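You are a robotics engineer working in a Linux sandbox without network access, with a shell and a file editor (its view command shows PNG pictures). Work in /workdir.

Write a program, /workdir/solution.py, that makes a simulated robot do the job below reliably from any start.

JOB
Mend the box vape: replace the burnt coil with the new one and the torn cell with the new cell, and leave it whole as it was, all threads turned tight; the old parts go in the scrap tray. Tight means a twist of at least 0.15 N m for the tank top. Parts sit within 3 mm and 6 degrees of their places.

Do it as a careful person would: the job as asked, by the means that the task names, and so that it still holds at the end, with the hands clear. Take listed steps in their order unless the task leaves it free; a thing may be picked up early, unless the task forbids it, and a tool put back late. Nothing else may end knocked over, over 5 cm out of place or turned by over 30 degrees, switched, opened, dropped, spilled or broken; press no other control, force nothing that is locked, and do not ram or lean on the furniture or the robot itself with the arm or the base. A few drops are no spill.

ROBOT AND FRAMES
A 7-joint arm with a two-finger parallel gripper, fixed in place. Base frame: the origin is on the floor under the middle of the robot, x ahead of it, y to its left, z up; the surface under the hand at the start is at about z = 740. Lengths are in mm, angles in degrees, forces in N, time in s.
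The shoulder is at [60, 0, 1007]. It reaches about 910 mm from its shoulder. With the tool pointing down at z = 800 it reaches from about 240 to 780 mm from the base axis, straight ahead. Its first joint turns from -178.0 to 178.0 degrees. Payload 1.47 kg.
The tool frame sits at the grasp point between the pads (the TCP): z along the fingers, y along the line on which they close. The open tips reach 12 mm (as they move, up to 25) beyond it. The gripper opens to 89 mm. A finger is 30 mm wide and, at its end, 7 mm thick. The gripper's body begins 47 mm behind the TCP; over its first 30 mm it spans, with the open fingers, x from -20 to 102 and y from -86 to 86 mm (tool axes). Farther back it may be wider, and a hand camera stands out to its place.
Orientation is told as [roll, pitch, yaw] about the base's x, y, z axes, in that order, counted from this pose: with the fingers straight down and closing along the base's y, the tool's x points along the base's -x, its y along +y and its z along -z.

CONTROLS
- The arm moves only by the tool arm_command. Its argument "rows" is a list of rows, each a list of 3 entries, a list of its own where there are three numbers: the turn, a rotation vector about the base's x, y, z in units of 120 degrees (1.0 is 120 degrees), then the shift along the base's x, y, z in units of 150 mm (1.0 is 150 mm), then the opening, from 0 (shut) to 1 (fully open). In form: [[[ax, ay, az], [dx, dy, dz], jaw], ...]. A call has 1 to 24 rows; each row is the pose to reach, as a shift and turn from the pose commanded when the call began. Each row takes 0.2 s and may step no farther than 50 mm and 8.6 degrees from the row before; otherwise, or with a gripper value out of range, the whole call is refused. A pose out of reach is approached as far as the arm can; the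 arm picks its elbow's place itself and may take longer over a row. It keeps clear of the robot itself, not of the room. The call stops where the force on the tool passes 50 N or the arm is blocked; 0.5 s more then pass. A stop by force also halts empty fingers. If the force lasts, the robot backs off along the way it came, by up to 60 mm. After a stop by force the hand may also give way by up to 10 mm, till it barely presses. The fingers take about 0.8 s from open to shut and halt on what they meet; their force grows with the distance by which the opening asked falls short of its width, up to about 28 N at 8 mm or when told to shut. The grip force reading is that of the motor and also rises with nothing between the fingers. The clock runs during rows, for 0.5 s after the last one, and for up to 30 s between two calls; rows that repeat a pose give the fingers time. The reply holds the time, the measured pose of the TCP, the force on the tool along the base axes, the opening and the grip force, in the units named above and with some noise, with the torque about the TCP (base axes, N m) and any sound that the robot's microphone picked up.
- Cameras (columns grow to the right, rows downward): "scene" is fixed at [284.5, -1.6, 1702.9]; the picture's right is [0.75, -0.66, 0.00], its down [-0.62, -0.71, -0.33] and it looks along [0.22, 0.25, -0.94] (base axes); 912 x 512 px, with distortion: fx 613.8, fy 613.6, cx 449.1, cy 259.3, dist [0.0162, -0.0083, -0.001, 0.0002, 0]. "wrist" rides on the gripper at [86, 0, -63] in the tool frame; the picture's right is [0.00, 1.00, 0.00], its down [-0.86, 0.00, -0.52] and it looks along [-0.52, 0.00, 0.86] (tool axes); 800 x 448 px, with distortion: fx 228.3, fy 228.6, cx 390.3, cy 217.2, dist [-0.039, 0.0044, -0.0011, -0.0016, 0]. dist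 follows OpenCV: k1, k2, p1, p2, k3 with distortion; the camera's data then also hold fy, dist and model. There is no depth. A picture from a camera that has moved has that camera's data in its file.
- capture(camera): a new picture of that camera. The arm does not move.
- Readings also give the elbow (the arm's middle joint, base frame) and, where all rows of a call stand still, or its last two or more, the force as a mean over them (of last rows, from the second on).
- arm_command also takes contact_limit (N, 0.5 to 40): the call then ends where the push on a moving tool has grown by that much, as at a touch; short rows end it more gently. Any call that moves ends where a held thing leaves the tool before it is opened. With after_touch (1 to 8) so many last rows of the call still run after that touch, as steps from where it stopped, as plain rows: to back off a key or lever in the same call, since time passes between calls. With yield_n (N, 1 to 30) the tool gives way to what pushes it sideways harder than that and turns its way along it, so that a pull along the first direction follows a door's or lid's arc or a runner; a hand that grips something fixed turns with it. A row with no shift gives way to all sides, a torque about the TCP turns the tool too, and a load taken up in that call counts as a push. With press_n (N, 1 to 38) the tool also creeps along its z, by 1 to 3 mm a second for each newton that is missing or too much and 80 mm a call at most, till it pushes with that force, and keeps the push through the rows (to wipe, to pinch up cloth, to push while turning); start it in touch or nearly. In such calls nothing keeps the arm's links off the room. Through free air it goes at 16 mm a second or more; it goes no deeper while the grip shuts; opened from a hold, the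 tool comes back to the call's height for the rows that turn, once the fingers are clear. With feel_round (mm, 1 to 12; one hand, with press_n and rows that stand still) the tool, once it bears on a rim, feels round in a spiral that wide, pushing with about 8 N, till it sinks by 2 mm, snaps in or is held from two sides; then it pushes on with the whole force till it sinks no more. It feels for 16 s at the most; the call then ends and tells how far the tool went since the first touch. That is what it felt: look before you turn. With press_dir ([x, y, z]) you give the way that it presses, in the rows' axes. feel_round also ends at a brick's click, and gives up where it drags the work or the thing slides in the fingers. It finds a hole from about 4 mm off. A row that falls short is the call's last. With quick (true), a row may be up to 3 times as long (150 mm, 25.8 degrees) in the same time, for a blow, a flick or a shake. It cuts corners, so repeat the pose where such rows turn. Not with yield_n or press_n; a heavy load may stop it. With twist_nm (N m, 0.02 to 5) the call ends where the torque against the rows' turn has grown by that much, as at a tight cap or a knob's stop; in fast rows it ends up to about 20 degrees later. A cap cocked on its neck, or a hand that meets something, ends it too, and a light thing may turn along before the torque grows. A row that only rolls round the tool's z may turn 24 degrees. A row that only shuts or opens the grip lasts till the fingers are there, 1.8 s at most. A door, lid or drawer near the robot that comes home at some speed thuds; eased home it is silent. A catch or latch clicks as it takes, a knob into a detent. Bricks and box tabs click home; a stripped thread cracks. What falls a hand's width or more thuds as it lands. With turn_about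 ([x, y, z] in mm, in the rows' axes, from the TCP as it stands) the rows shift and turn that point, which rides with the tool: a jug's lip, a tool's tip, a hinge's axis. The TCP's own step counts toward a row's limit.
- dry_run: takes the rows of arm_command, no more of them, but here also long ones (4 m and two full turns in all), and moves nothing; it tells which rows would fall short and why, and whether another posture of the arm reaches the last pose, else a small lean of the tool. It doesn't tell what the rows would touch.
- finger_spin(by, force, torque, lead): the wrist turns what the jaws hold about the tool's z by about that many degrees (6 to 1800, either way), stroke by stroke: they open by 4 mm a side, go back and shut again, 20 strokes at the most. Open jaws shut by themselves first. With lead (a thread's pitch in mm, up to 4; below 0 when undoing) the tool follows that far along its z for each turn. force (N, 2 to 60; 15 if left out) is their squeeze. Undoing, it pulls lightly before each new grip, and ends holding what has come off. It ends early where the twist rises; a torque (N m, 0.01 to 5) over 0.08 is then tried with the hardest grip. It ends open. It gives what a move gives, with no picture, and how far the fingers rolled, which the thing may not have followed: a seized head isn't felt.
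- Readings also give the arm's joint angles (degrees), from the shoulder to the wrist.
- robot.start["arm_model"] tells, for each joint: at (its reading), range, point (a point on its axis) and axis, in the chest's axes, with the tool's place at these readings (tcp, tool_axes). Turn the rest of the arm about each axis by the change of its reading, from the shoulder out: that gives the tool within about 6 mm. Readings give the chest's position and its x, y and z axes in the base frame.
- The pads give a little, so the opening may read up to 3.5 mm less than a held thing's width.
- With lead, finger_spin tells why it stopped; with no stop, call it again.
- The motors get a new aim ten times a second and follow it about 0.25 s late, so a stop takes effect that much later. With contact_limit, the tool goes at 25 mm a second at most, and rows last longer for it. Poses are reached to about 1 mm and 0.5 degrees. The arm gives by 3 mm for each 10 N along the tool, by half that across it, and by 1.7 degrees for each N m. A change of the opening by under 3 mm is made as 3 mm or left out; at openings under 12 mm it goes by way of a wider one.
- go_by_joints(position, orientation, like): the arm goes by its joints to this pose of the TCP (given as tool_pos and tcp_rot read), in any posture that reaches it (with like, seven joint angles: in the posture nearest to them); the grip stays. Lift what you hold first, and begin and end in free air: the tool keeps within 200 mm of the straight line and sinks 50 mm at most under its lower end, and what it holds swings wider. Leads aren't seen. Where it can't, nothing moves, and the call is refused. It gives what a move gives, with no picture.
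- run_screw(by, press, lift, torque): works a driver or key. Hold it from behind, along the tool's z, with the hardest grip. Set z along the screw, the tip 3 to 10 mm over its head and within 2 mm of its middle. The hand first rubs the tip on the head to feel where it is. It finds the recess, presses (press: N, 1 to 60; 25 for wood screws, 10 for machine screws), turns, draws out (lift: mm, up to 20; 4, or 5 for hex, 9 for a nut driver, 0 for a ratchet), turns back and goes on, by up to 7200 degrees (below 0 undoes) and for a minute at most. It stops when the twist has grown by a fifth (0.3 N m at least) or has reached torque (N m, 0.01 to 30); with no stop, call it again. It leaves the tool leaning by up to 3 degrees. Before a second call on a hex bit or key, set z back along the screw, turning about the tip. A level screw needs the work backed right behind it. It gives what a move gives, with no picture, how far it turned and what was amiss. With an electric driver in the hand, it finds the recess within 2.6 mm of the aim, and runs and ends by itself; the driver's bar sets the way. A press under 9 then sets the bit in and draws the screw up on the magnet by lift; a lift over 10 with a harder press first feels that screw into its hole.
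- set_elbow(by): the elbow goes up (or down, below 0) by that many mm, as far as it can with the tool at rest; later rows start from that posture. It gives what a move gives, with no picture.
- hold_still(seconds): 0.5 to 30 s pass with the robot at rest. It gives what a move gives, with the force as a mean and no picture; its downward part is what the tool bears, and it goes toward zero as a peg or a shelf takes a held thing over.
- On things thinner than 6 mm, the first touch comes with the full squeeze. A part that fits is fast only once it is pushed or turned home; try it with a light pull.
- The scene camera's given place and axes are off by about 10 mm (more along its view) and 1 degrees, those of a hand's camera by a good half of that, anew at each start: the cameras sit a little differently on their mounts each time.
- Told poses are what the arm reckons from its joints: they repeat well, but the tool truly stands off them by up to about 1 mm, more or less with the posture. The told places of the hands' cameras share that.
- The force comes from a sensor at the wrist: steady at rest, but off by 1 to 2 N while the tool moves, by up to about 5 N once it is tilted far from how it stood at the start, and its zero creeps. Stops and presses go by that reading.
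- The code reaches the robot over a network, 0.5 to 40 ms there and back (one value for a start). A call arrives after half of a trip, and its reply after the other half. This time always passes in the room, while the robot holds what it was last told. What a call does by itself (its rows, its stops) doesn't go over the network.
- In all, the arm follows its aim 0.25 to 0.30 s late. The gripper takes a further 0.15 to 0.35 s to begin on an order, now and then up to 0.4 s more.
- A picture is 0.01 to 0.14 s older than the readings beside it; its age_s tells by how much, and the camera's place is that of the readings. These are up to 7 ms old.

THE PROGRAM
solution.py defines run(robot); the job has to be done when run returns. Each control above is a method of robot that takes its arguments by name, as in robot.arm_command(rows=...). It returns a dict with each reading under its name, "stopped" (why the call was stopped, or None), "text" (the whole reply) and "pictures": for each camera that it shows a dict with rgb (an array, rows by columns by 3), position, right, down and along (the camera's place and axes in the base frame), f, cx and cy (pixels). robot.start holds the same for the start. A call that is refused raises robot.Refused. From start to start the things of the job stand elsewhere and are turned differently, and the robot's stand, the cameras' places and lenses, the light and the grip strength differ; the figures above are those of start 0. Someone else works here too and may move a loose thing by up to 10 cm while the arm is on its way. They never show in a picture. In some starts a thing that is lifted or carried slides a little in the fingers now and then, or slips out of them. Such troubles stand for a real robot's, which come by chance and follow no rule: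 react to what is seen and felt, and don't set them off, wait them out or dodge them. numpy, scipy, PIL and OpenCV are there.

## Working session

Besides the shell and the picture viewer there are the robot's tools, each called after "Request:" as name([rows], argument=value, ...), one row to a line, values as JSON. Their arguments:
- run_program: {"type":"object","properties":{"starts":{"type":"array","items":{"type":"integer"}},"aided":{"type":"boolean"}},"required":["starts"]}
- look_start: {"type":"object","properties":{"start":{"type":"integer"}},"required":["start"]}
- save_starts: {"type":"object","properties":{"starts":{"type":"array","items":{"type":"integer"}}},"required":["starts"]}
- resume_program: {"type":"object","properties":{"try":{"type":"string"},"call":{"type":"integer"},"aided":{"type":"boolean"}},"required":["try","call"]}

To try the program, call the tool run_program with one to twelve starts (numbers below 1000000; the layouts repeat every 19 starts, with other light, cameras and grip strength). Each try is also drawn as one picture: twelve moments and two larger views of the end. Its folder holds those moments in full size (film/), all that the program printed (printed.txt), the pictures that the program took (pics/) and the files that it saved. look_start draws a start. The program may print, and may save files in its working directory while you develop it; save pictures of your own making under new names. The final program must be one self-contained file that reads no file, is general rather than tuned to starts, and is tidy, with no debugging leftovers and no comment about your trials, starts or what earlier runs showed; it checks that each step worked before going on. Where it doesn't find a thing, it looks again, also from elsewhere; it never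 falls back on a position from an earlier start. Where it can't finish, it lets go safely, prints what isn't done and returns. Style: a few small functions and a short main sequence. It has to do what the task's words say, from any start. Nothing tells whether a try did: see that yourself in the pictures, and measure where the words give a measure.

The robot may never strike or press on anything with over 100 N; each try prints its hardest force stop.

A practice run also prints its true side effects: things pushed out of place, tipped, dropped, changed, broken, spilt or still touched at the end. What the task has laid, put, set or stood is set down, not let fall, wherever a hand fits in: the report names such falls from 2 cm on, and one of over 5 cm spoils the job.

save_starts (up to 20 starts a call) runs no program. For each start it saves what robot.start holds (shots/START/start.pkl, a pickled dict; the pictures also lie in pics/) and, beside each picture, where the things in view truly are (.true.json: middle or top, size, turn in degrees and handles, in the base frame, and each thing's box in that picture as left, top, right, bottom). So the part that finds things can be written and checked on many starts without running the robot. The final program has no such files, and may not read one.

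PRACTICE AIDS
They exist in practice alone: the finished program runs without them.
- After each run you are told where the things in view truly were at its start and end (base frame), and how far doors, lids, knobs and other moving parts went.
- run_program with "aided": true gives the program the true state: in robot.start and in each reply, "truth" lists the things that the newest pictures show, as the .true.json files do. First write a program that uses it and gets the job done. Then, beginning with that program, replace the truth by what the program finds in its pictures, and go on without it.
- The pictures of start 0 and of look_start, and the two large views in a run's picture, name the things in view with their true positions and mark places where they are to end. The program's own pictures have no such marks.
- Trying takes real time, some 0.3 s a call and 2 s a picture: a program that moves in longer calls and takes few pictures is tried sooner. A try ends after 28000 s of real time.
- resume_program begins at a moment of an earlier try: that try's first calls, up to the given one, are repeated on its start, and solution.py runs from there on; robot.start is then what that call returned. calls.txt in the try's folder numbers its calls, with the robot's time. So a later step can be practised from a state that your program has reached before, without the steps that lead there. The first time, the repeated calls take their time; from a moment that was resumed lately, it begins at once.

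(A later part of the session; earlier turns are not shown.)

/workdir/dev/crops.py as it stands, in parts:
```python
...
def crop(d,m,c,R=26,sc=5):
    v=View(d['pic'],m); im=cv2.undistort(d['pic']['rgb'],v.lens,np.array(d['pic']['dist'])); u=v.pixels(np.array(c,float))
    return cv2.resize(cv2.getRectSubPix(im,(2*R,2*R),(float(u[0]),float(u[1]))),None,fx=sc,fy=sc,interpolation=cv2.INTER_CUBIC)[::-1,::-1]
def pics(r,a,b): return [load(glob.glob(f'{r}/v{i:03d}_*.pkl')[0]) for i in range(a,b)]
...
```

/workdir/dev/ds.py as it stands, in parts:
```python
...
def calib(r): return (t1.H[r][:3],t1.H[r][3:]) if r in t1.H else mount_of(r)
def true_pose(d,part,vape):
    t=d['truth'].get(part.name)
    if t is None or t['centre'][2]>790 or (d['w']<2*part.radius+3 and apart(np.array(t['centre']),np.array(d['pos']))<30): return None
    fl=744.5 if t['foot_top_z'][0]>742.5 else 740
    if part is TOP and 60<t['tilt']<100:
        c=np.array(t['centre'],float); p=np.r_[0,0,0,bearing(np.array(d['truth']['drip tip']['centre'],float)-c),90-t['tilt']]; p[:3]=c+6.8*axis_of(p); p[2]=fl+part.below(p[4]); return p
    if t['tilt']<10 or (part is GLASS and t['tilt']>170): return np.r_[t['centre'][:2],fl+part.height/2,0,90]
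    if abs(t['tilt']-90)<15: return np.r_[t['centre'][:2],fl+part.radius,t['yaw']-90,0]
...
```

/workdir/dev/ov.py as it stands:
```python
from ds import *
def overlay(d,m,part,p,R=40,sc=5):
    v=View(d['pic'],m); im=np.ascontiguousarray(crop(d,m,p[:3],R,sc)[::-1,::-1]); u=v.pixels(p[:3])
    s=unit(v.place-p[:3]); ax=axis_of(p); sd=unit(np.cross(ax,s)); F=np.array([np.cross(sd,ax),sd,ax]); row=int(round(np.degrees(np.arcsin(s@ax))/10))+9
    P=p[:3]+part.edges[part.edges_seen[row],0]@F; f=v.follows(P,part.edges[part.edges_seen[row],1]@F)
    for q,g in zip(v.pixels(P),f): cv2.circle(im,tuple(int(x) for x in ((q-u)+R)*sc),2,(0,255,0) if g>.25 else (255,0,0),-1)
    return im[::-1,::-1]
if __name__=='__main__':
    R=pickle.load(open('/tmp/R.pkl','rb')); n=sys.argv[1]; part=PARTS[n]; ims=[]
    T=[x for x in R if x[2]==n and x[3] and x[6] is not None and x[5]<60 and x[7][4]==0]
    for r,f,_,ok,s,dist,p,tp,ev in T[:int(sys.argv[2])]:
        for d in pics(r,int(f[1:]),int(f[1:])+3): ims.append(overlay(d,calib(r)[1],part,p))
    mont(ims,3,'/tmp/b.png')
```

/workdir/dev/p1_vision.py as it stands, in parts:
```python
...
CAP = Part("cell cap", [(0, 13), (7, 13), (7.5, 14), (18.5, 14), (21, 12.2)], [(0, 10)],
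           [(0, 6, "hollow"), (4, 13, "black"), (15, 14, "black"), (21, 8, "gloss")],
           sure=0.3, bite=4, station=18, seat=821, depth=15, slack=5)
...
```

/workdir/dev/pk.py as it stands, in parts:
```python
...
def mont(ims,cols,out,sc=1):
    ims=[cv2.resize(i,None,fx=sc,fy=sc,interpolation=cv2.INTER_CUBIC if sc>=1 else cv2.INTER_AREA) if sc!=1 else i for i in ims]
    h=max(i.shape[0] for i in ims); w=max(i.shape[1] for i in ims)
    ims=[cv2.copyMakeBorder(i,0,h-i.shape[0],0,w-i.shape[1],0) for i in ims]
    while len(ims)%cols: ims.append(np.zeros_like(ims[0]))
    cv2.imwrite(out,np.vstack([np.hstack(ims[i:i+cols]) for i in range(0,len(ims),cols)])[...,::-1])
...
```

View /tmp/a.png

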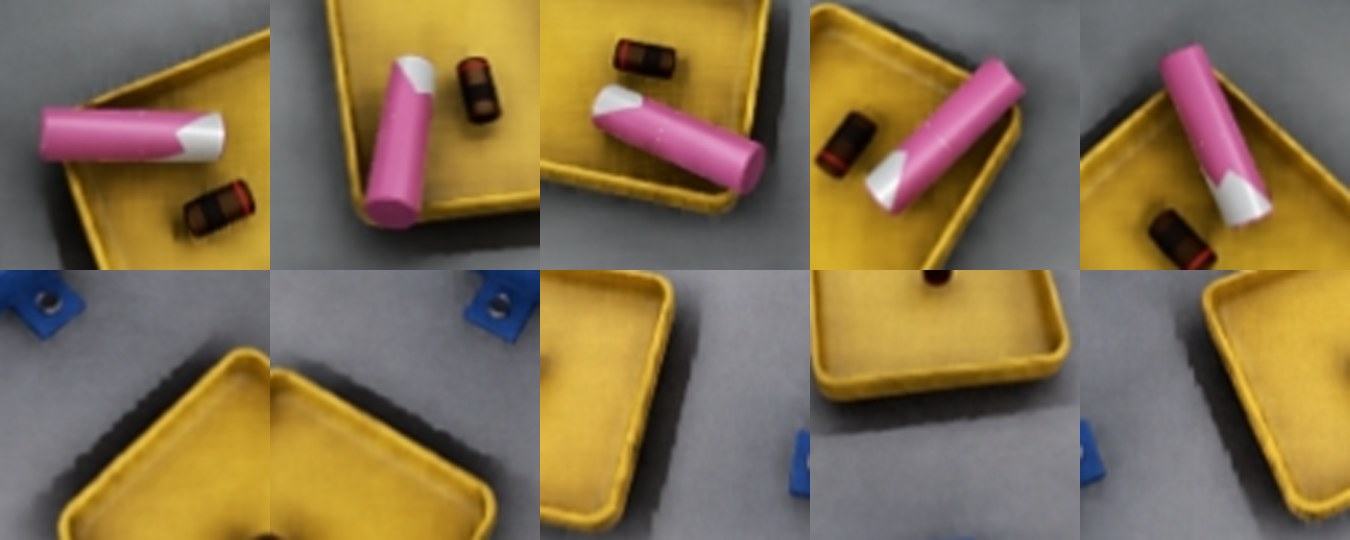

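```bash
cd /workdir/dev; cat > c3.py <<'EOF'
from ov import *
ims=[]
for r,a,p in (('039_start12',135,[433.1,-39.2,754,74.4,0]),('039_start12',147,[448,120,754,255.5,0]),('037_start9',91,None),('039_start12',141,[481.5,40.7,750.5,0,-90])):
    r='../runs/'+r
    for d in pics(r,a,a+5):
        q=np.array(p,float) if p else true_pose(d,CAP,None)
        d['pic']['rgb']=np.uint8(255*(d['pic']['rgb']/255.)**0.55)
        ims.append(crop(d,calib(r)[1],q[:3],28,5))
    print(d['truth']['cell cap'],q)
mont(ims,5,'/tmp/b.png')
EOF
python c3.py
```

```text
{'name': 'cell cap', 'centre': [433.0, -39.0, 754.0], 'size': [28.0, 28.0, 21.0], 'yaw': 165.0, 'tilt': 90, 'foot_top_z': [737.0, 771.0]} [433.1 -39.2 754.   74.4   0. ]
{'name': 'cell cap', 'centre': [448.0, 120.0, 754.0], 'size': [28.0, 28.0, 21.0], 'yaw': 165.0, 'tilt': 90, 'foot_top_z': [739.0, 769.0]} [448.  120.  754.  255.5   0. ]
{'name': 'cell cap', 'centre': [493.0, 152.0, 754.0], 'size': [28.0, 28.0, 21.0], 'yaw': 167.0, 'tilt': 90, 'foot_top_z': [734.0, 773.0]} [493. 152. 754.  77.   0.]
{'name': 'cell cap', 'centre': [481.0, 41.0, 750.0], 'size': [28.0, 28.0, 21.0], 'yaw': -132.0, 'tilt': 180, 'foot_top_z': [740.0, 761.0]} [481.5  40.7 750.5   0.  -90. ]
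```

View /tmp/b.png

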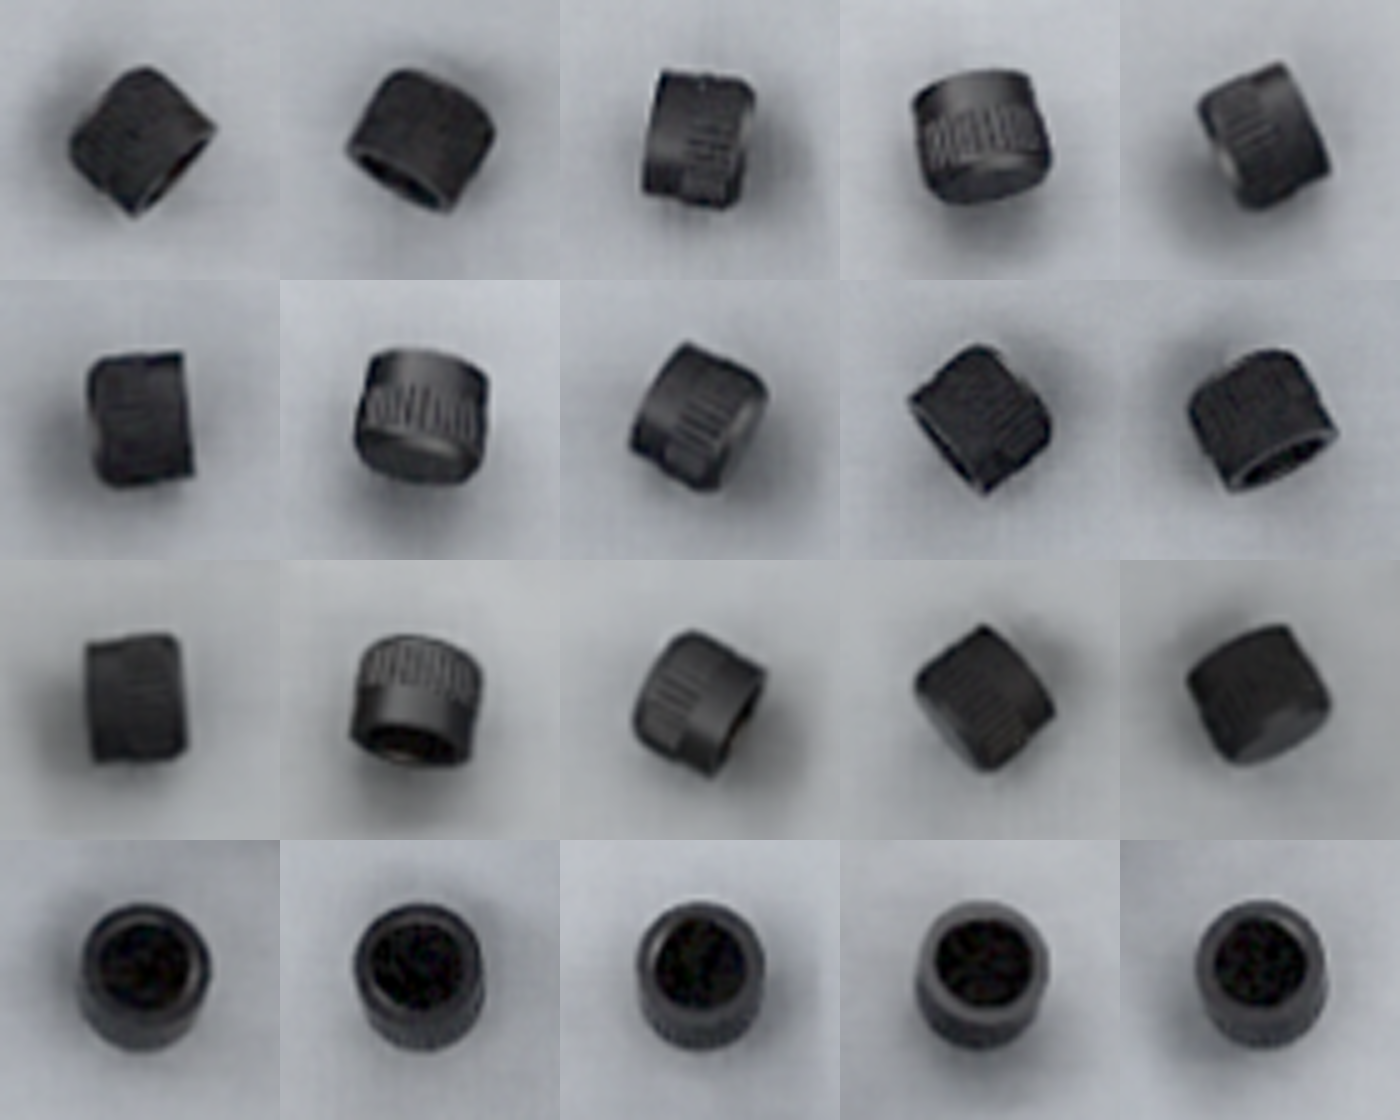

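```bash
cd /workdir/dev; ls; wc -l p1_vision.py p2_job.py; cat p1_vision.py
```

```text
c1.py
c2.py
c3.py
cal.pkl
cal0.py
cal1.py
col.py
crops.py
ds.py
e.py
e1.py
e10.py
e11.py
e12.py
e13.py
e14.py
e15.py
e16.py
e17.py
e18.py
e19.py
e2.py
e20.py
e21.py
e22.py
e23.py
e3.py
e4.py
e5.py
e6.py
e7.py
e8.py
e9.py
ed.py
h1.py
h2.py
h3.py
hv.py
inject.py
lg.sh
map0.py
mk.sh
mont.py
ok_035.py
ok_039.py
ov.py
p1_037.py
p1_039.py
p1_old.py
p1_vision.py
p2_035.py
p2_037.py
p2_039.py
p2_job.py
p2_old.py
pk.py
probe.py
prof.py
ref.pkl
sk1.py
slides.py
sm.py
sol.py
spy.py
spy_old.py
starts.py
t1.py
t10.py
t11.py
t12.py
t13.py
t14.py
t15.py
t16.py
t17.py
t18.py
t19.py
t2.py
t20.py
t3.py
t4.py
t5.py
t6.py
t7.py
t8.py
t9.py
tr.py
vis0.py
x1.py
x2.py
xlib.py
  467 p1_vision.py
  622 p2_job.py
 1089 total
"""Mend the box vape: a new coil and a new cell go in, the old ones go to the scrap tray.

Lengths are in mm, angles in degrees, forces in N and torques in N m, in the base frame.
"""
from collections import namedtuple
from contextlib import suppress
from itertools import product, repeat

import cv2
import numpy as np
from scipy import interpolate, ndimage, optimize
from scipy.spatial.transform import Rotation

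TABLE = 740.0
UP = np.array([0.0, 0.0, 1.0])


class Trouble(Exception):
    """A step did not work."""


# ---------------------------------------------------------------------------- geometry

def heading(angle):
    angle = np.radians(angle)
    return np.stack([np.cos(angle), np.sin(angle), 0 * angle], -1)


def bearing(vector):
    return np.degrees(np.arctan2(vector[..., 1], vector[..., 0]))


def unit(vector):
    return vector / (np.linalg.norm(vector, axis=-1, keepdims=True) + 1e-9)


def at(place, z):
    return np.array([place[0], place[1], z], float)


def apart(a, b):
    """Distance seen from above."""
    return np.hypot(a[..., 0] - b[..., 0], a[..., 1] - b[..., 1])


def about_z(angle):
    return Rotation.from_euler("z", angle, degrees=True).as_matrix()


def mean_of(values, counted):
    return (values * counted).sum(-1) / counted.sum(-1).clip(1)


def block(*spans, step):
    """Points that fill a box, given its span along each axis."""
    axes = [np.linspace(low, high, int(np.ceil((high - low) / step)) + 1) for low, high in spans]
    return np.stack(np.meshgrid(*axes, indexing="ij"), -1).reshape(-1, len(spans))


def climb(score, start, spread, samples=48, rounds=10):
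    """The parameters near start with the best score, by a search that narrows round by round."""
    random = np.random.default_rng(0)
    best, spread = np.array(start, float), np.diag(spread)
    for _ in range(rounds):
        steps = random.normal(size=(samples // 2, len(best)))
        steps = np.vstack([steps, -steps])
        good = steps[np.argsort(-score(best + steps @ spread.T))[:samples // 6]]
        best = best + spread @ good.mean(0)
        spread = spread @ np.linalg.cholesky(0.7 * good.T @ good / len(good) + 0.15 * np.eye(len(best)))
    return best


# ---------------------------------------------------------------------------- pictures

# Lightness, red-green and yellow-blue as logarithms relative to the table, and the spread of each.
PAINTS = {
    "table": ((-0.2, 0.0, 0.0), (0.7, 0.05, 0.045)),
    "shade": ((-0.3, 0.0, -0.01), (0.6, 0.08, 0.07)),
    "glass": ((0.0, -0.015, 0.01), (0.55, 0.035, 0.05)),
    "rim": ((0.05, -0.015, 0.01), (0.5, 0.035, 0.05)),
    "white": ((0.35, 0.04, 0.09), (0.45, 0.07, 0.06)),
    "bright": ((0.35, 0.04, 0.09), (0.5, 0.08, 0.08)),
    "chrome": ((-0.2, 0.0, 0.0), (0.8, 0.1, 0.13)),
    "dark": ((-1.85, 0.0, -0.04), (0.65, 0.12, 0.14)),
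    "black": ((-2.1, 0.0, 0.0), (0.6, 0.17, 0.17)),
    "gloss": ((-1.3, 0.0, 0.0), (0.9, 0.15, 0.15)),
    "hollow": ((-2.7, 0.0, 0.0), (0.35, 0.25, 0.25)),
    "burnt": ((-1.9, 0.45, 0.7), (0.5, 0.35, 0.7)),
    "red": ((-1.1, 0.65, 0.3), (0.7, 0.35, 0.3)),
    "pale red": ((-0.6, 0.42, 0.2), (0.7, 0.2, 0.22)),
    "pink": ((-0.55, 0.78, 0.4), (0.6, 0.25, 0.4)),
    "pale pink": ((0.0, 0.38, 0.1), (0.5, 0.18, 0.25)),
    "pale green": ((-0.2, -0.35, 0.2), (0.6, 0.18, 0.2)),
    "green": ((-0.8, -0.8, 0.42), (0.6, 0.3, 0.25)),
    "blue": ((-0.7, -0.7, -0.95), (0.7, 0.35, 0.4)),
    "yellow": ((-0.2, 0.3, 1.45), (0.7, 0.2, 0.45)),
    "glare": ((0.2, 0.2, 0.95), (0.5, 0.12, 0.3)),
    "wood": ((-0.35, 0.4, 0.65), (0.6, 0.15, 0.2)),
}
GLINTS = {"chrome": 0.1, "bright": 0.1, "glass": 0.016, "rim": 0.025}  # the contrast that these show
BACKGROUND = ("shade", "yellow", "glare", "wood", "blue")


def blur(image, sigma):
    return cv2.GaussianBlur(image, (0, 0), sigma)


def likeness(tone, paint):
    """How much like a paint, or each like its own, the tones are, from 0 to 1."""
    middle, spread = np.float32([PAINTS[name] for name in np.atleast_1d(paint)]).swapaxes(0, 1)
    return np.exp(-0.5 * (((tone - middle) / spread) ** 2).sum(-1))


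def look_up(image, pixels, outside=0):
    pixels = np.float32(pixels)
    count = pixels.size // 2
    rows = np.resize(pixels, (count // 1000 + 1, 1000, 2))
    values = cv2.remap(image, rows, None, cv2.INTER_LINEAR, borderValue=(outside,) * 3)
    return values.reshape(-1, *image.shape[2:])[:count].reshape(pixels.shape[:-1] + image.shape[2:])


class View:
    """A picture, with its edges, its tones and where it shows bare table."""

    def __init__(self, picture, mount=np.zeros(6)):
        self.lens = np.array([[picture["f"], 0, picture["cx"]], [0, picture["fy"], picture["cy"]], [0, 0, 1]])
        self.told_place = np.array(picture["position"], float)
        self.told_axes = np.array([picture["right"], picture["down"], picture["along"]], float)
        self.remount(mount)
        rgb = np.float32(cv2.undistort(picture["rgb"], self.lens, np.array(picture["dist"])))

        down, right = np.gradient(blur(rgb, 0.7), axis=(0, 1))
        across, along, both = (right ** 2).sum(2), (down ** 2).sum(2), (right * down).sum(2)
        strongest = cv2.dilate(across + along, np.ones((3, 3))) + 4 * np.median(across + along) + 1
        self.edges = np.dstack([along - across, -2 * both]) / np.float32(strongest)[..., None]
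        self.soft_edges = 2 * blur(self.edges, 2)

        tone = np.log(rgb + 8) @ np.float32([[1 / 3, 1, 0.5], [1 / 3, -1, 0.5], [1 / 3, 0, -1]])
        light, smooth = tone[..., 0], blur(tone, 1.5)
        self.contrast = blur(np.abs(blur(light, 0.8) - blur(light, 2.5)), 1.5)
        calm = self.contrast < 0.012
        greys = smooth[calm & (light > 3.8) & (np.abs(smooth[..., 1:]).max(2) < 0.35)]
        table = np.median(greys[greys[:, 2] <= np.percentile(greys[:, 2], 55)], 0)
        self.tone = tone - table
        self.background = np.max([likeness(self.tone, paint) for paint in BACKGROUND], 0)
        self.bare = np.float32(calm & (likeness(smooth - table, "table") > 0.4))

    def remount(self, mount):
        """Correct the camera's told pose by a shift and a turn in its own axes."""
        self.place = self.told_place + mount[:3] @ self.told_axes
        self.axes = Rotation.from_rotvec(mount[3:], degrees=True).as_matrix().T @ self.told_axes

    def pixels(self, points):
        rays = np.float32(points - self.place) @ np.float32(self.lens @ self.axes).T
        return rays[..., :2] / np.maximum(rays[..., 2:], 1)

    def frames(self, points):
        return (abs(2 * self.pixels(points) / self.bare.shape[::-1] - 1) < 0.97).all(-1)

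    def shows(self, points, paint):
        pixels = self.pixels(points)
        glints = look_up(self.contrast, pixels) / [GLINTS.get(name, 1e-6) for name in np.atleast_1d(paint)]
        return likeness(look_up(self.tone, pixels, outside=9), paint) * np.minimum(glints, 1) ** 2

    def shows_table(self, points):
        return look_up(self.bare, self.pixels(points)) > 0.5

    def follows(self, points, tangents, soft=False):
        """How well the picture's edges run along the tangents, from -1 to 1."""
        pixels = self.pixels(points)
        u, v = np.moveaxis(self.pixels(points + tangents) - pixels, -1, 0)
        edges = look_up(self.soft_edges if soft else self.edges, pixels)
        return (edges[..., 0] * (u * u - v * v) + edges[..., 1] * 2 * u * v) / (u * u + v * v + 1e-6)


# ---------------------------------------------------------------------------- the parts

def circle(radius, z, count):
    """Points on a level circle, each with its tangent."""
    angles = np.arange(count) * 360 / count
    return np.stack([radius * heading(angles) + z * UP, heading(angles + 90)], 1)


class Part:
    """A turned part. Heights count from its foot.

    profile, marks and stripes are (height, radius) of its corners, of the rings that show on it and of
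    where lines run along it as it lies; paints are (height, radius, paint); slopes are those of its axis at rest.
    bite is where the fingertips hold it. In the vape it stands at station along the stand, with its
    foot at seat; it is free once lifted by depth, and on a rim it stands more than slack too high.
    From close by, it matches the views with a score over sure.
    """

    def __init__(self, name, profile, marks, paints, sure, bite, station, seat, depth, slack, slopes=(90, -90, 0), stripes=()):
        self.name, self.sure, self.bite, self.slopes = name, sure, bite, slopes
        self.station, self.seat, self.depth, self.slack = station, seat, depth, slack
        self.heights, self.radii = np.array(profile, float).T
        self.height, self.radius = self.heights[-1], self.radii.max()
        lines = [circle(r, h - self.height / 2, 24) * [[1], [0]] + [0 * UP, UP] for h, r in stripes]
        self.edges = np.concatenate([*lines, self.wires(marks + profile, 0)])
        self.halo = self.wires(profile, 4)[::2, 0]
        self.spots = np.vstack([circle(r, h - self.height / 2, 12)[:, 0] for h, r, _ in paints])
        self.paints = np.repeat([paint for _, _, paint in paints], 12)
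        self.striped = np.arange(len(self.edges)) < 24 * len(stripes)
        marked = np.arange(len(self.edges)) < len(self.edges) - len(self.wires(profile, 0))
        self.edges_seen = np.where(marked, *(self.in_sight(self.edges[:, 0], -0.4, start) for start in (2, -70)))
        self.halo_seen = self.in_sight(self.halo, 3, -70)
        self.spots_seen = self.in_sight(self.spots, 0.5, 1.5)

    def wires(self, rings, gap):
        """Points with tangents on the rings and the two flanks, a gap off the part. It is seen from +x."""
        middle, stretch = self.height / 2, 1 + 2 * gap / self.height
        edges = [circle(r + gap, (h - middle) * stretch, int(6 + 1.5 * r)) for h, r in rings]
        for h in np.arange(1, self.height, 2.5):
            radius = np.interp(h, self.heights, self.radii) + gap
            edges += [[[(0, side * radius, h - middle), UP]] for side in (-1, 1)]
        return np.concatenate(edges)

    def in_sight(self, points, gap, start):
        """From each elevation in steps of 10: whose line of sight, from start on, stays a gap off the part."""
        sights = heading(np.arange(-90, 91, 10))[:, [0, 2, 1]]
        x, y, z = np.moveaxis(points[:, None] + sights[:, None, None] * np.arange(start, 70)[:, None], -1, 0)
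        radii = np.interp(z + self.height / 2, self.heights, self.radii)
        return ~((np.hypot(x, y) < radii + gap) & (abs(z) < self.height / 2 + gap)).any(-1)

    def below(self, slope):
        """How far the part reaches below its middle."""
        slope = np.radians(slope)[..., None]
        return (self.radii * abs(np.cos(slope)) - (self.heights - self.height / 2) * np.sin(slope)).max(-1)

    def outline(self, pose):
        """Points along the part's axis, 4 mm apart."""
        return pose[:3] + block((-self.height / 2, self.height / 2), step=4) * axis_of(pose)

    def evidence(self, view, poses, soft):
        """How well one view shows the part's edges, its paints, and background all round it, at each pose."""
        sights, axes = unit(view.place - poses[:, :3]), axis_of(poses)
        sides = unit(np.cross(axes, sights))
        middles, frames = poses[:, None, :3], np.stack([np.cross(sides, axes), sides, axes], 1)
        row = np.round(np.degrees(np.arcsin((sights * axes).sum(1))) / 10).astype(int) + 9
        some = slice(None, None, 3 if soft else 1)
        edges = view.follows(middles + self.edges[some, 0] @ frames, self.edges[some, 1] @ frames, soft)
        halo = look_up(view.background, view.pixels(middles + self.halo[some] @ frames))
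        spots = view.shows(middles + self.spots[some] @ frames, self.paints[some])
        spots, seen = (each.reshape(len(poses), len(self.spots) // 12, -1) for each in (spots, self.spots_seen[row, some]))
        paints = np.exp(mean_of(np.log(mean_of(spots, seen) + 0.02), seen.any(2)))
        showing = self.edges_seen[row, some] & ~(self.striped[some] & (poses[:, 4:] > 45))
        return mean_of(edges, showing).clip(0), paints, mean_of(halo, self.halo_seen[row, some])

    def match(self, views, poses, soft=False):
        """How well the views show the part at each pose (x, y, z of its middle, heading, slope)."""
        edges, paints, halo = np.swapaxes([self.evidence(view, poses, soft) for view in views], 0, 1)
        scores = np.sqrt(edges) * paints * halo
        # Some views have the part hidden, so only the better ones count.
        counted = np.maximum(np.ceil(0.6 * sum(view.frames(poses[:, :3]) for view in views)), min(len(views), 2))
        return (np.sort(scores, 0)[::-1] * (np.arange(len(views))[:, None] < counted)).sum(0) / counted


def axis_of(pose):
    """The direction from a part's foot to its top."""
    slope = np.radians(pose[..., 4:])
    return heading(pose[..., 3]) * np.cos(slope) + UP * np.sin(slope)


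def end_for_end(pose):
    return pose * [1, 1, 1, 1, -1] + [0, 0, 0, 180, 0]


COIL = dict(profile=[(0, 6.3), (22, 6.5), (24, 4)], slopes=(90, 0),
            bite=10.5, station=-18, seat=825, depth=8, slack=2.5)
CELL = dict(profile=[(0, 9), (65, 9)], marks=[(65, 6.8), (65, 3.7)], sure=0.17,
            bite=51.5, station=18, seat=771, depth=49, slack=6)
OLD_COIL = Part("burnt coil", paints=[(0, 3, "burnt"), (8, 6.5, "burnt"), (18, 6.5, "burnt"), (24, 3, "burnt")],
                marks=[(24, 4)], sure=0.22, **COIL)
NEW_COIL = Part("new coil", paints=[(3, 6.5, "pale red"), (15, 6.5, "bright"), (24, 2, "bright")],
                marks=[(11.5, 6.5), (18.5, 6.5), (24, 4)], stripes=[(8, 6.3)], sure=0.19, **COIL)
OLD_CELL, NEW_CELL = (Part(name, paints=[(0, 4, wrap), (5, 9, wrap), (25, 9, wrap), (42, 9, wrap), (65, 8, "pale " + wrap),
                                         (65, 5.3, "white")], **CELL)
                      for name, wrap in (("torn cell", "pink"), ("new cell", "green")))
TOP = Part("tank top", [(0, 9.3), (16.5, 9.3), (20.5, 4), (24.5, 4), (25, 11.5), (27, 15), (37.5, 15), (39.5, 13), (40, 7.7),
                        (53.5, 6.4)], [(16.5, 9.3), (40, 7.7)],
           [(4, 9.3, "chrome"), (13, 9.3, "chrome"), (32, 15, "chrome"), (38.5, 14, "chrome"), (44, 7.3, "dark"), (50, 6.7, "dark")],
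           sure=0.15, bite=28, station=-18, seat=835.5, depth=25, slack=9, slopes=(90, 0, 12),
           stripes=[(5, 9.3), (12, 9.3), (31, 15), (35, 15)])
GLASS = Part("tank glass", [(0, 15), (30, 15)], [(0, 12), (30, 12), (30, 15)],
             [(0, 7, "glass"), (0, 13.5, "rim"), (8, 15, "glass"), (22, 15, "glass"), (30, 13.5, "rim"), (30, 7, "glass")],
             sure=0.26, bite=9, station=-18, seat=830, depth=19, slack=1.6, slopes=(90, 0), stripes=[(10, 15), (20, 15)])
CAP = Part("cell cap", [(0, 13), (7, 13), (7.5, 14), (18.5, 14), (21, 12.2)], [(0, 10)],
           [(0, 6, "hollow"), (4, 13, "black"), (15, 14, "black"), (21, 8, "gloss")],
           sure=0.3, bite=4, station=18, seat=821, depth=15, slack=5)


def refine(views, part, pose):
    """The pose near the given one and on the same floor that fits the views best, and its score."""
    def resting(poses):
        poses[..., 2] = floor + part.below(poses[..., 4])
        return poses

    floor = pose[2] - part.below(pose[4])
    spread = np.array([2.5, 2.5, 0, 0 if abs(pose[4]) == 90 else 12, 0 if pose[4] in part.slopes else 10])
    for soft, scale in ((True, 1), (False, 0.3)):
        pose = resting(climb(lambda poses: part.match(views, resting(poses), soft), pose, spread * scale))
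    return pose, part.match(views, pose[None])[0]


def refine_either_way(views, part, pose):
    """Like refine, but turns the part end for end where that fits clearly better."""
    found = refine(views, part, pose)
    if -pose[4] not in part.slopes:
        return found
    turned = refine(views, part, end_for_end(pose))
    return turned if turned[1] > 1.3 * found[1] else found


def search(views, part, places, slopes=None):
    """The best pose of the part at any of the places, at rest or at the given slopes, and its score."""
    if not len(places):
        return np.zeros(5), 0
    rests = [(angle, slope) for slope in slopes or part.slopes for angle in range(0, 360, 360 if abs(slope) == 90 else 30)]
    poses = np.array([np.hstack([places + UP * part.below(slope), np.tile([angle, slope], (len(places), 1))])
                      for angle, slope in rests])
    scores = np.array([part.match(views, row, soft=True) for row in poses])
    found = []
    for _ in range(8):
        pose = poses[np.unravel_index(scores.argmax(), scores.shape)]
        found.append(refine(views, part, pose))
        scores[(axis_of(poses) @ axis_of(pose) > 0.8) & (apart(poses, pose) < 20) & (abs(poses[..., 2] - pose[2]) < 3)] = -1
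    return max(found, key=lambda result: result[1])


# ---------------------------------------------------------------------------- the vape in its stand

STAND_BOXES = [(46.1, 27.1, TABLE, 768.8), (67.9, 12, TABLE, 743.2), (35.7, 14.9, 768.8, 818.7)]
VAPE_ROUNDS = [(18, 13.9, 820, 838.4), (18, 12.2, 838, 841.3), (-18, 15.1, 820, 869.9), (-18, 7.9, 868, 872.5),
               (-18, 6.3, 872, 886.6), (-18, 2.8, 885, 886.6)]


def vape_edges(eye):
    """The edges of the stand and the whole vape that can be seen from a point, in the stand's axes."""
    edges = [circle(r, top, int(6 + 1.7 * r)) + [[x, 0, 0], [0, 0, 0]] for x, r, _, top in VAPE_ROUNDS]
    for length, width, z in [(a, b, top) for a, b, _, top in STAND_BOXES] + [(*STAND_BOXES[0][:2], TABLE)]:
        for side in (-1, 1):
            edges += [[[(x, side * width, z), (1, 0, 0)] for x in np.arange(3 - length, length - 2, 3.5)],
                      [[(side * length, y, z), (0, 1, 0)] for y in np.arange(3 - width, width - 2, 3.5)]]
    edges = np.concatenate(edges)
    x, y, z = (edges[:, :1] + unit(eye - edges[:, :1]) * np.arange(1.5, 150, 1.5)[:, None]).T
    solids = [((abs(x) < a - 0.3) & (abs(y) < b - 0.3), low, top) for a, b, low, top in STAND_BOXES]
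    solids += [(np.hypot(x - middle, y) < r - 0.3, low, top) for middle, r, low, top in VAPE_ROUNDS]
    return edges[~np.any([inside & (z > low) & (z < top - 0.3) for inside, low, top in solids], axis=(0, 1))]


def sight_stand(view, around, reach):
    """Roughly where one view shows the blue stand on bare table, or None."""
    size = int(reach / 2) + 1
    grid = block((-reach, reach), (-reach, reach), (765, 765), step=4).reshape(size, size, 3) + at(around, 0)
    blue, bare = view.shows(grid, "blue") > 0.3, view.shows_table(grid)
    amount = np.minimum(cv2.blur(np.float32(blue), (25, 25)), 0.2)
    score = amount * cv2.blur(np.float32(bare), (45, 45)) * (abs(apart(grid, 0 * UP) - 560) < 280)
    if score.max() < 0.02:
        return None
    return grid[blue & (apart(grid, grid.reshape(-1, 3)[score.argmax()]) < 90)].mean(0)


def fit_vape(views, around):
    """The vape's x, y and heading (tank to cell), the camera's mount, and the score of that fit."""
    grid = block((-100, 100), (-100, 100), (0, 0), step=2) + at(around, 0)
    blue = grid[sum(view.shows(grid + 755 * UP, "blue") > 0.1 for view in views) >= 2]
    if len(blue) < 50:
        return None, None, 0
    middle = blue.mean(0)
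    along = np.linalg.svd(blue - middle, full_matrices=False)[2][0]
    red = sum(view.shows(grid + 810 * UP, "red") for view in views) * (apart(grid, middle) < 45)
    angle = bearing(-along * np.sign(red @ (grid - middle) @ along))
    wires = [vape_edges((view.place - middle) @ about_z(angle)) for view in views]
    start, spread = np.r_[middle[:2], angle, np.zeros(6)], np.array([4, 4, 3, 5, 5, 5, 0.5, 0.5, 0.5])

    def score(steps, soft):
        fit, total = start + steps * spread, 0
        for view, edges in zip(views, wires):
            view.remount(fit[3:])
            edges = edges @ about_z(fit[2]).T
            total += view.follows(edges[:, 0] + at(fit, 0), edges[:, 1], soft).mean()
        return total / len(views) - 5e-4 * (steps[3:] ** 2).sum()

    steps = climb(lambda tries: np.array([score(each, True) for each in tries]), np.zeros(9), np.ones(9), 240, 15)
    for soft in (True, False):
        steps = optimize.fmin_bfgs(lambda each: -score(each, soft), steps, maxiter=60, disp=False, fprime=lambda each: np.array(
            [score(each - step, soft) - score(each + step, soft) for step in 0.03 * np.eye(9)]) / 0.06)
    fit = start + steps * spread
    return fit[:3], fit[3:], score(steps, False)


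# ---------------------------------------------------------------------------- the map

SQUARE = 4  # edge of a square of the map
TRAY_FLOOR = 4  # over the table


def within(mask):
    """How far each square lies inside the mask."""
    return ndimage.distance_transform_edt(mask) * SQUARE


def largest(mask):
    labels, _ = ndimage.label(mask)
    return (labels == np.bincount(labels[mask], minlength=1).argmax()) & mask


class Map:
    """The table round a place, seen from above: where it is bare, the tray, and how high things stand."""

    def __init__(self, middle):
        self.grid = block((-500, 500), (-500, 500), (TABLE, TABLE), step=SQUARE).reshape(251, 251, 3) + at(middle, 0)
        self.heights, self.leaflet, self.wide = np.zeros((251, 251)), np.zeros((251, 251)), np.zeros((251, 251), bool)
        self.seen_from, self.layers = np.full((251, 251), np.inf), np.zeros((4, 251, 251), bool)

    def update(self, views, centre):
        """Take over what views from round a centre show, unless it is far off and was seen from closer."""
        def table(height):
            return np.any([view.shows_table(self.grid + height * UP) for view in views], 0)

        def share(height, *paints):
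            return np.mean([np.any([view.shows(self.grid + height * UP, paint) > 0.15 for paint in paints], 0)
                            for view in views], 0)

        distance = apart(self.grid, centre)
        fresh = distance < np.maximum(self.seen_from, 200)
        self.seen_from[fresh] = distance[fresh]
        self.layers[:, fresh] = np.array([
            table(0), (share(TRAY_FLOOR, "yellow") > 0) & (share(20, "yellow") > 0) & ~table(20),
            share(5, "wood", "blue") >= 0.5, table(40) | (share(40, "yellow", "wood") > 0)])[:, fresh]
        bare, yellow, low, short = self.layers
        self.bare, yellow = largest(bare), largest(yellow & ~bare)
        self.tray, self.tray_floor = ndimage.binary_fill_holes(yellow), within(yellow) > 8
        self.low = self.tray | low
        self.plates = cv2.blur(np.float32(self.low), (11, 11))
        # What is wide and of no known colour may be a leaning leaflet.
        inside = within(~self.bare & ~self.low)
        self.wide = within(inside < 30) < 34
        self.leaflet = np.clip(1.9 * (inside - 10), 0, 270) * self.wide
        self.heights = np.where(within(short | self.bare) < 9, 70, 30).clip(self.leaflet)
        self.heights[self.bare | self.tray_floor] = 0
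        self.filled = (self.heights > 0) & (self.leaflet < 10)

    def places(self, squares):
        """Where a part may rest on these squares: on the table, or on the tray or a plate."""
        return np.vstack([self.grid[squares & (self.plates < 0.7)], self.grid[squares & (self.plates > 0.2)] + TRAY_FLOOR * UP])

    def squares(self, points):
        """The row and the column under each point."""
        index = np.clip(np.round((points[..., :2] - self.grid[0, 0, :2]) / SQUARE).astype(int), 0, 250)
        return index[..., 0], index[..., 1]

    def covered(self, points, radius):
        """The squares within a radius of any of the points."""
        return np.any([apart(self.grid, point) < radius for point in points], 0)

    def taken_by(self, part, pose):
        """The squares that a loose part fills, on the open table together with its shadow."""
        return self.covered(part.outline(pose), part.radius + np.where(self.plates < 0.2, 22, 9)) & ~self.low

    def room(self, pieces, heights):
        """How far each set of points stays to the side of all that is as high; below 0 where it meets that."""
        levels = np.unique(np.ceil(heights / 4) * 4)
        gaps = np.dstack([within(heights <= level) - within(heights > level) for level in levels])
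        under = [np.searchsorted(levels[1:], points[..., 2] - TABLE - 2) for points in pieces]
        return np.array([gaps[(*self.squares(points), level)].min(1) for points, level in zip(pieces, under)])
```

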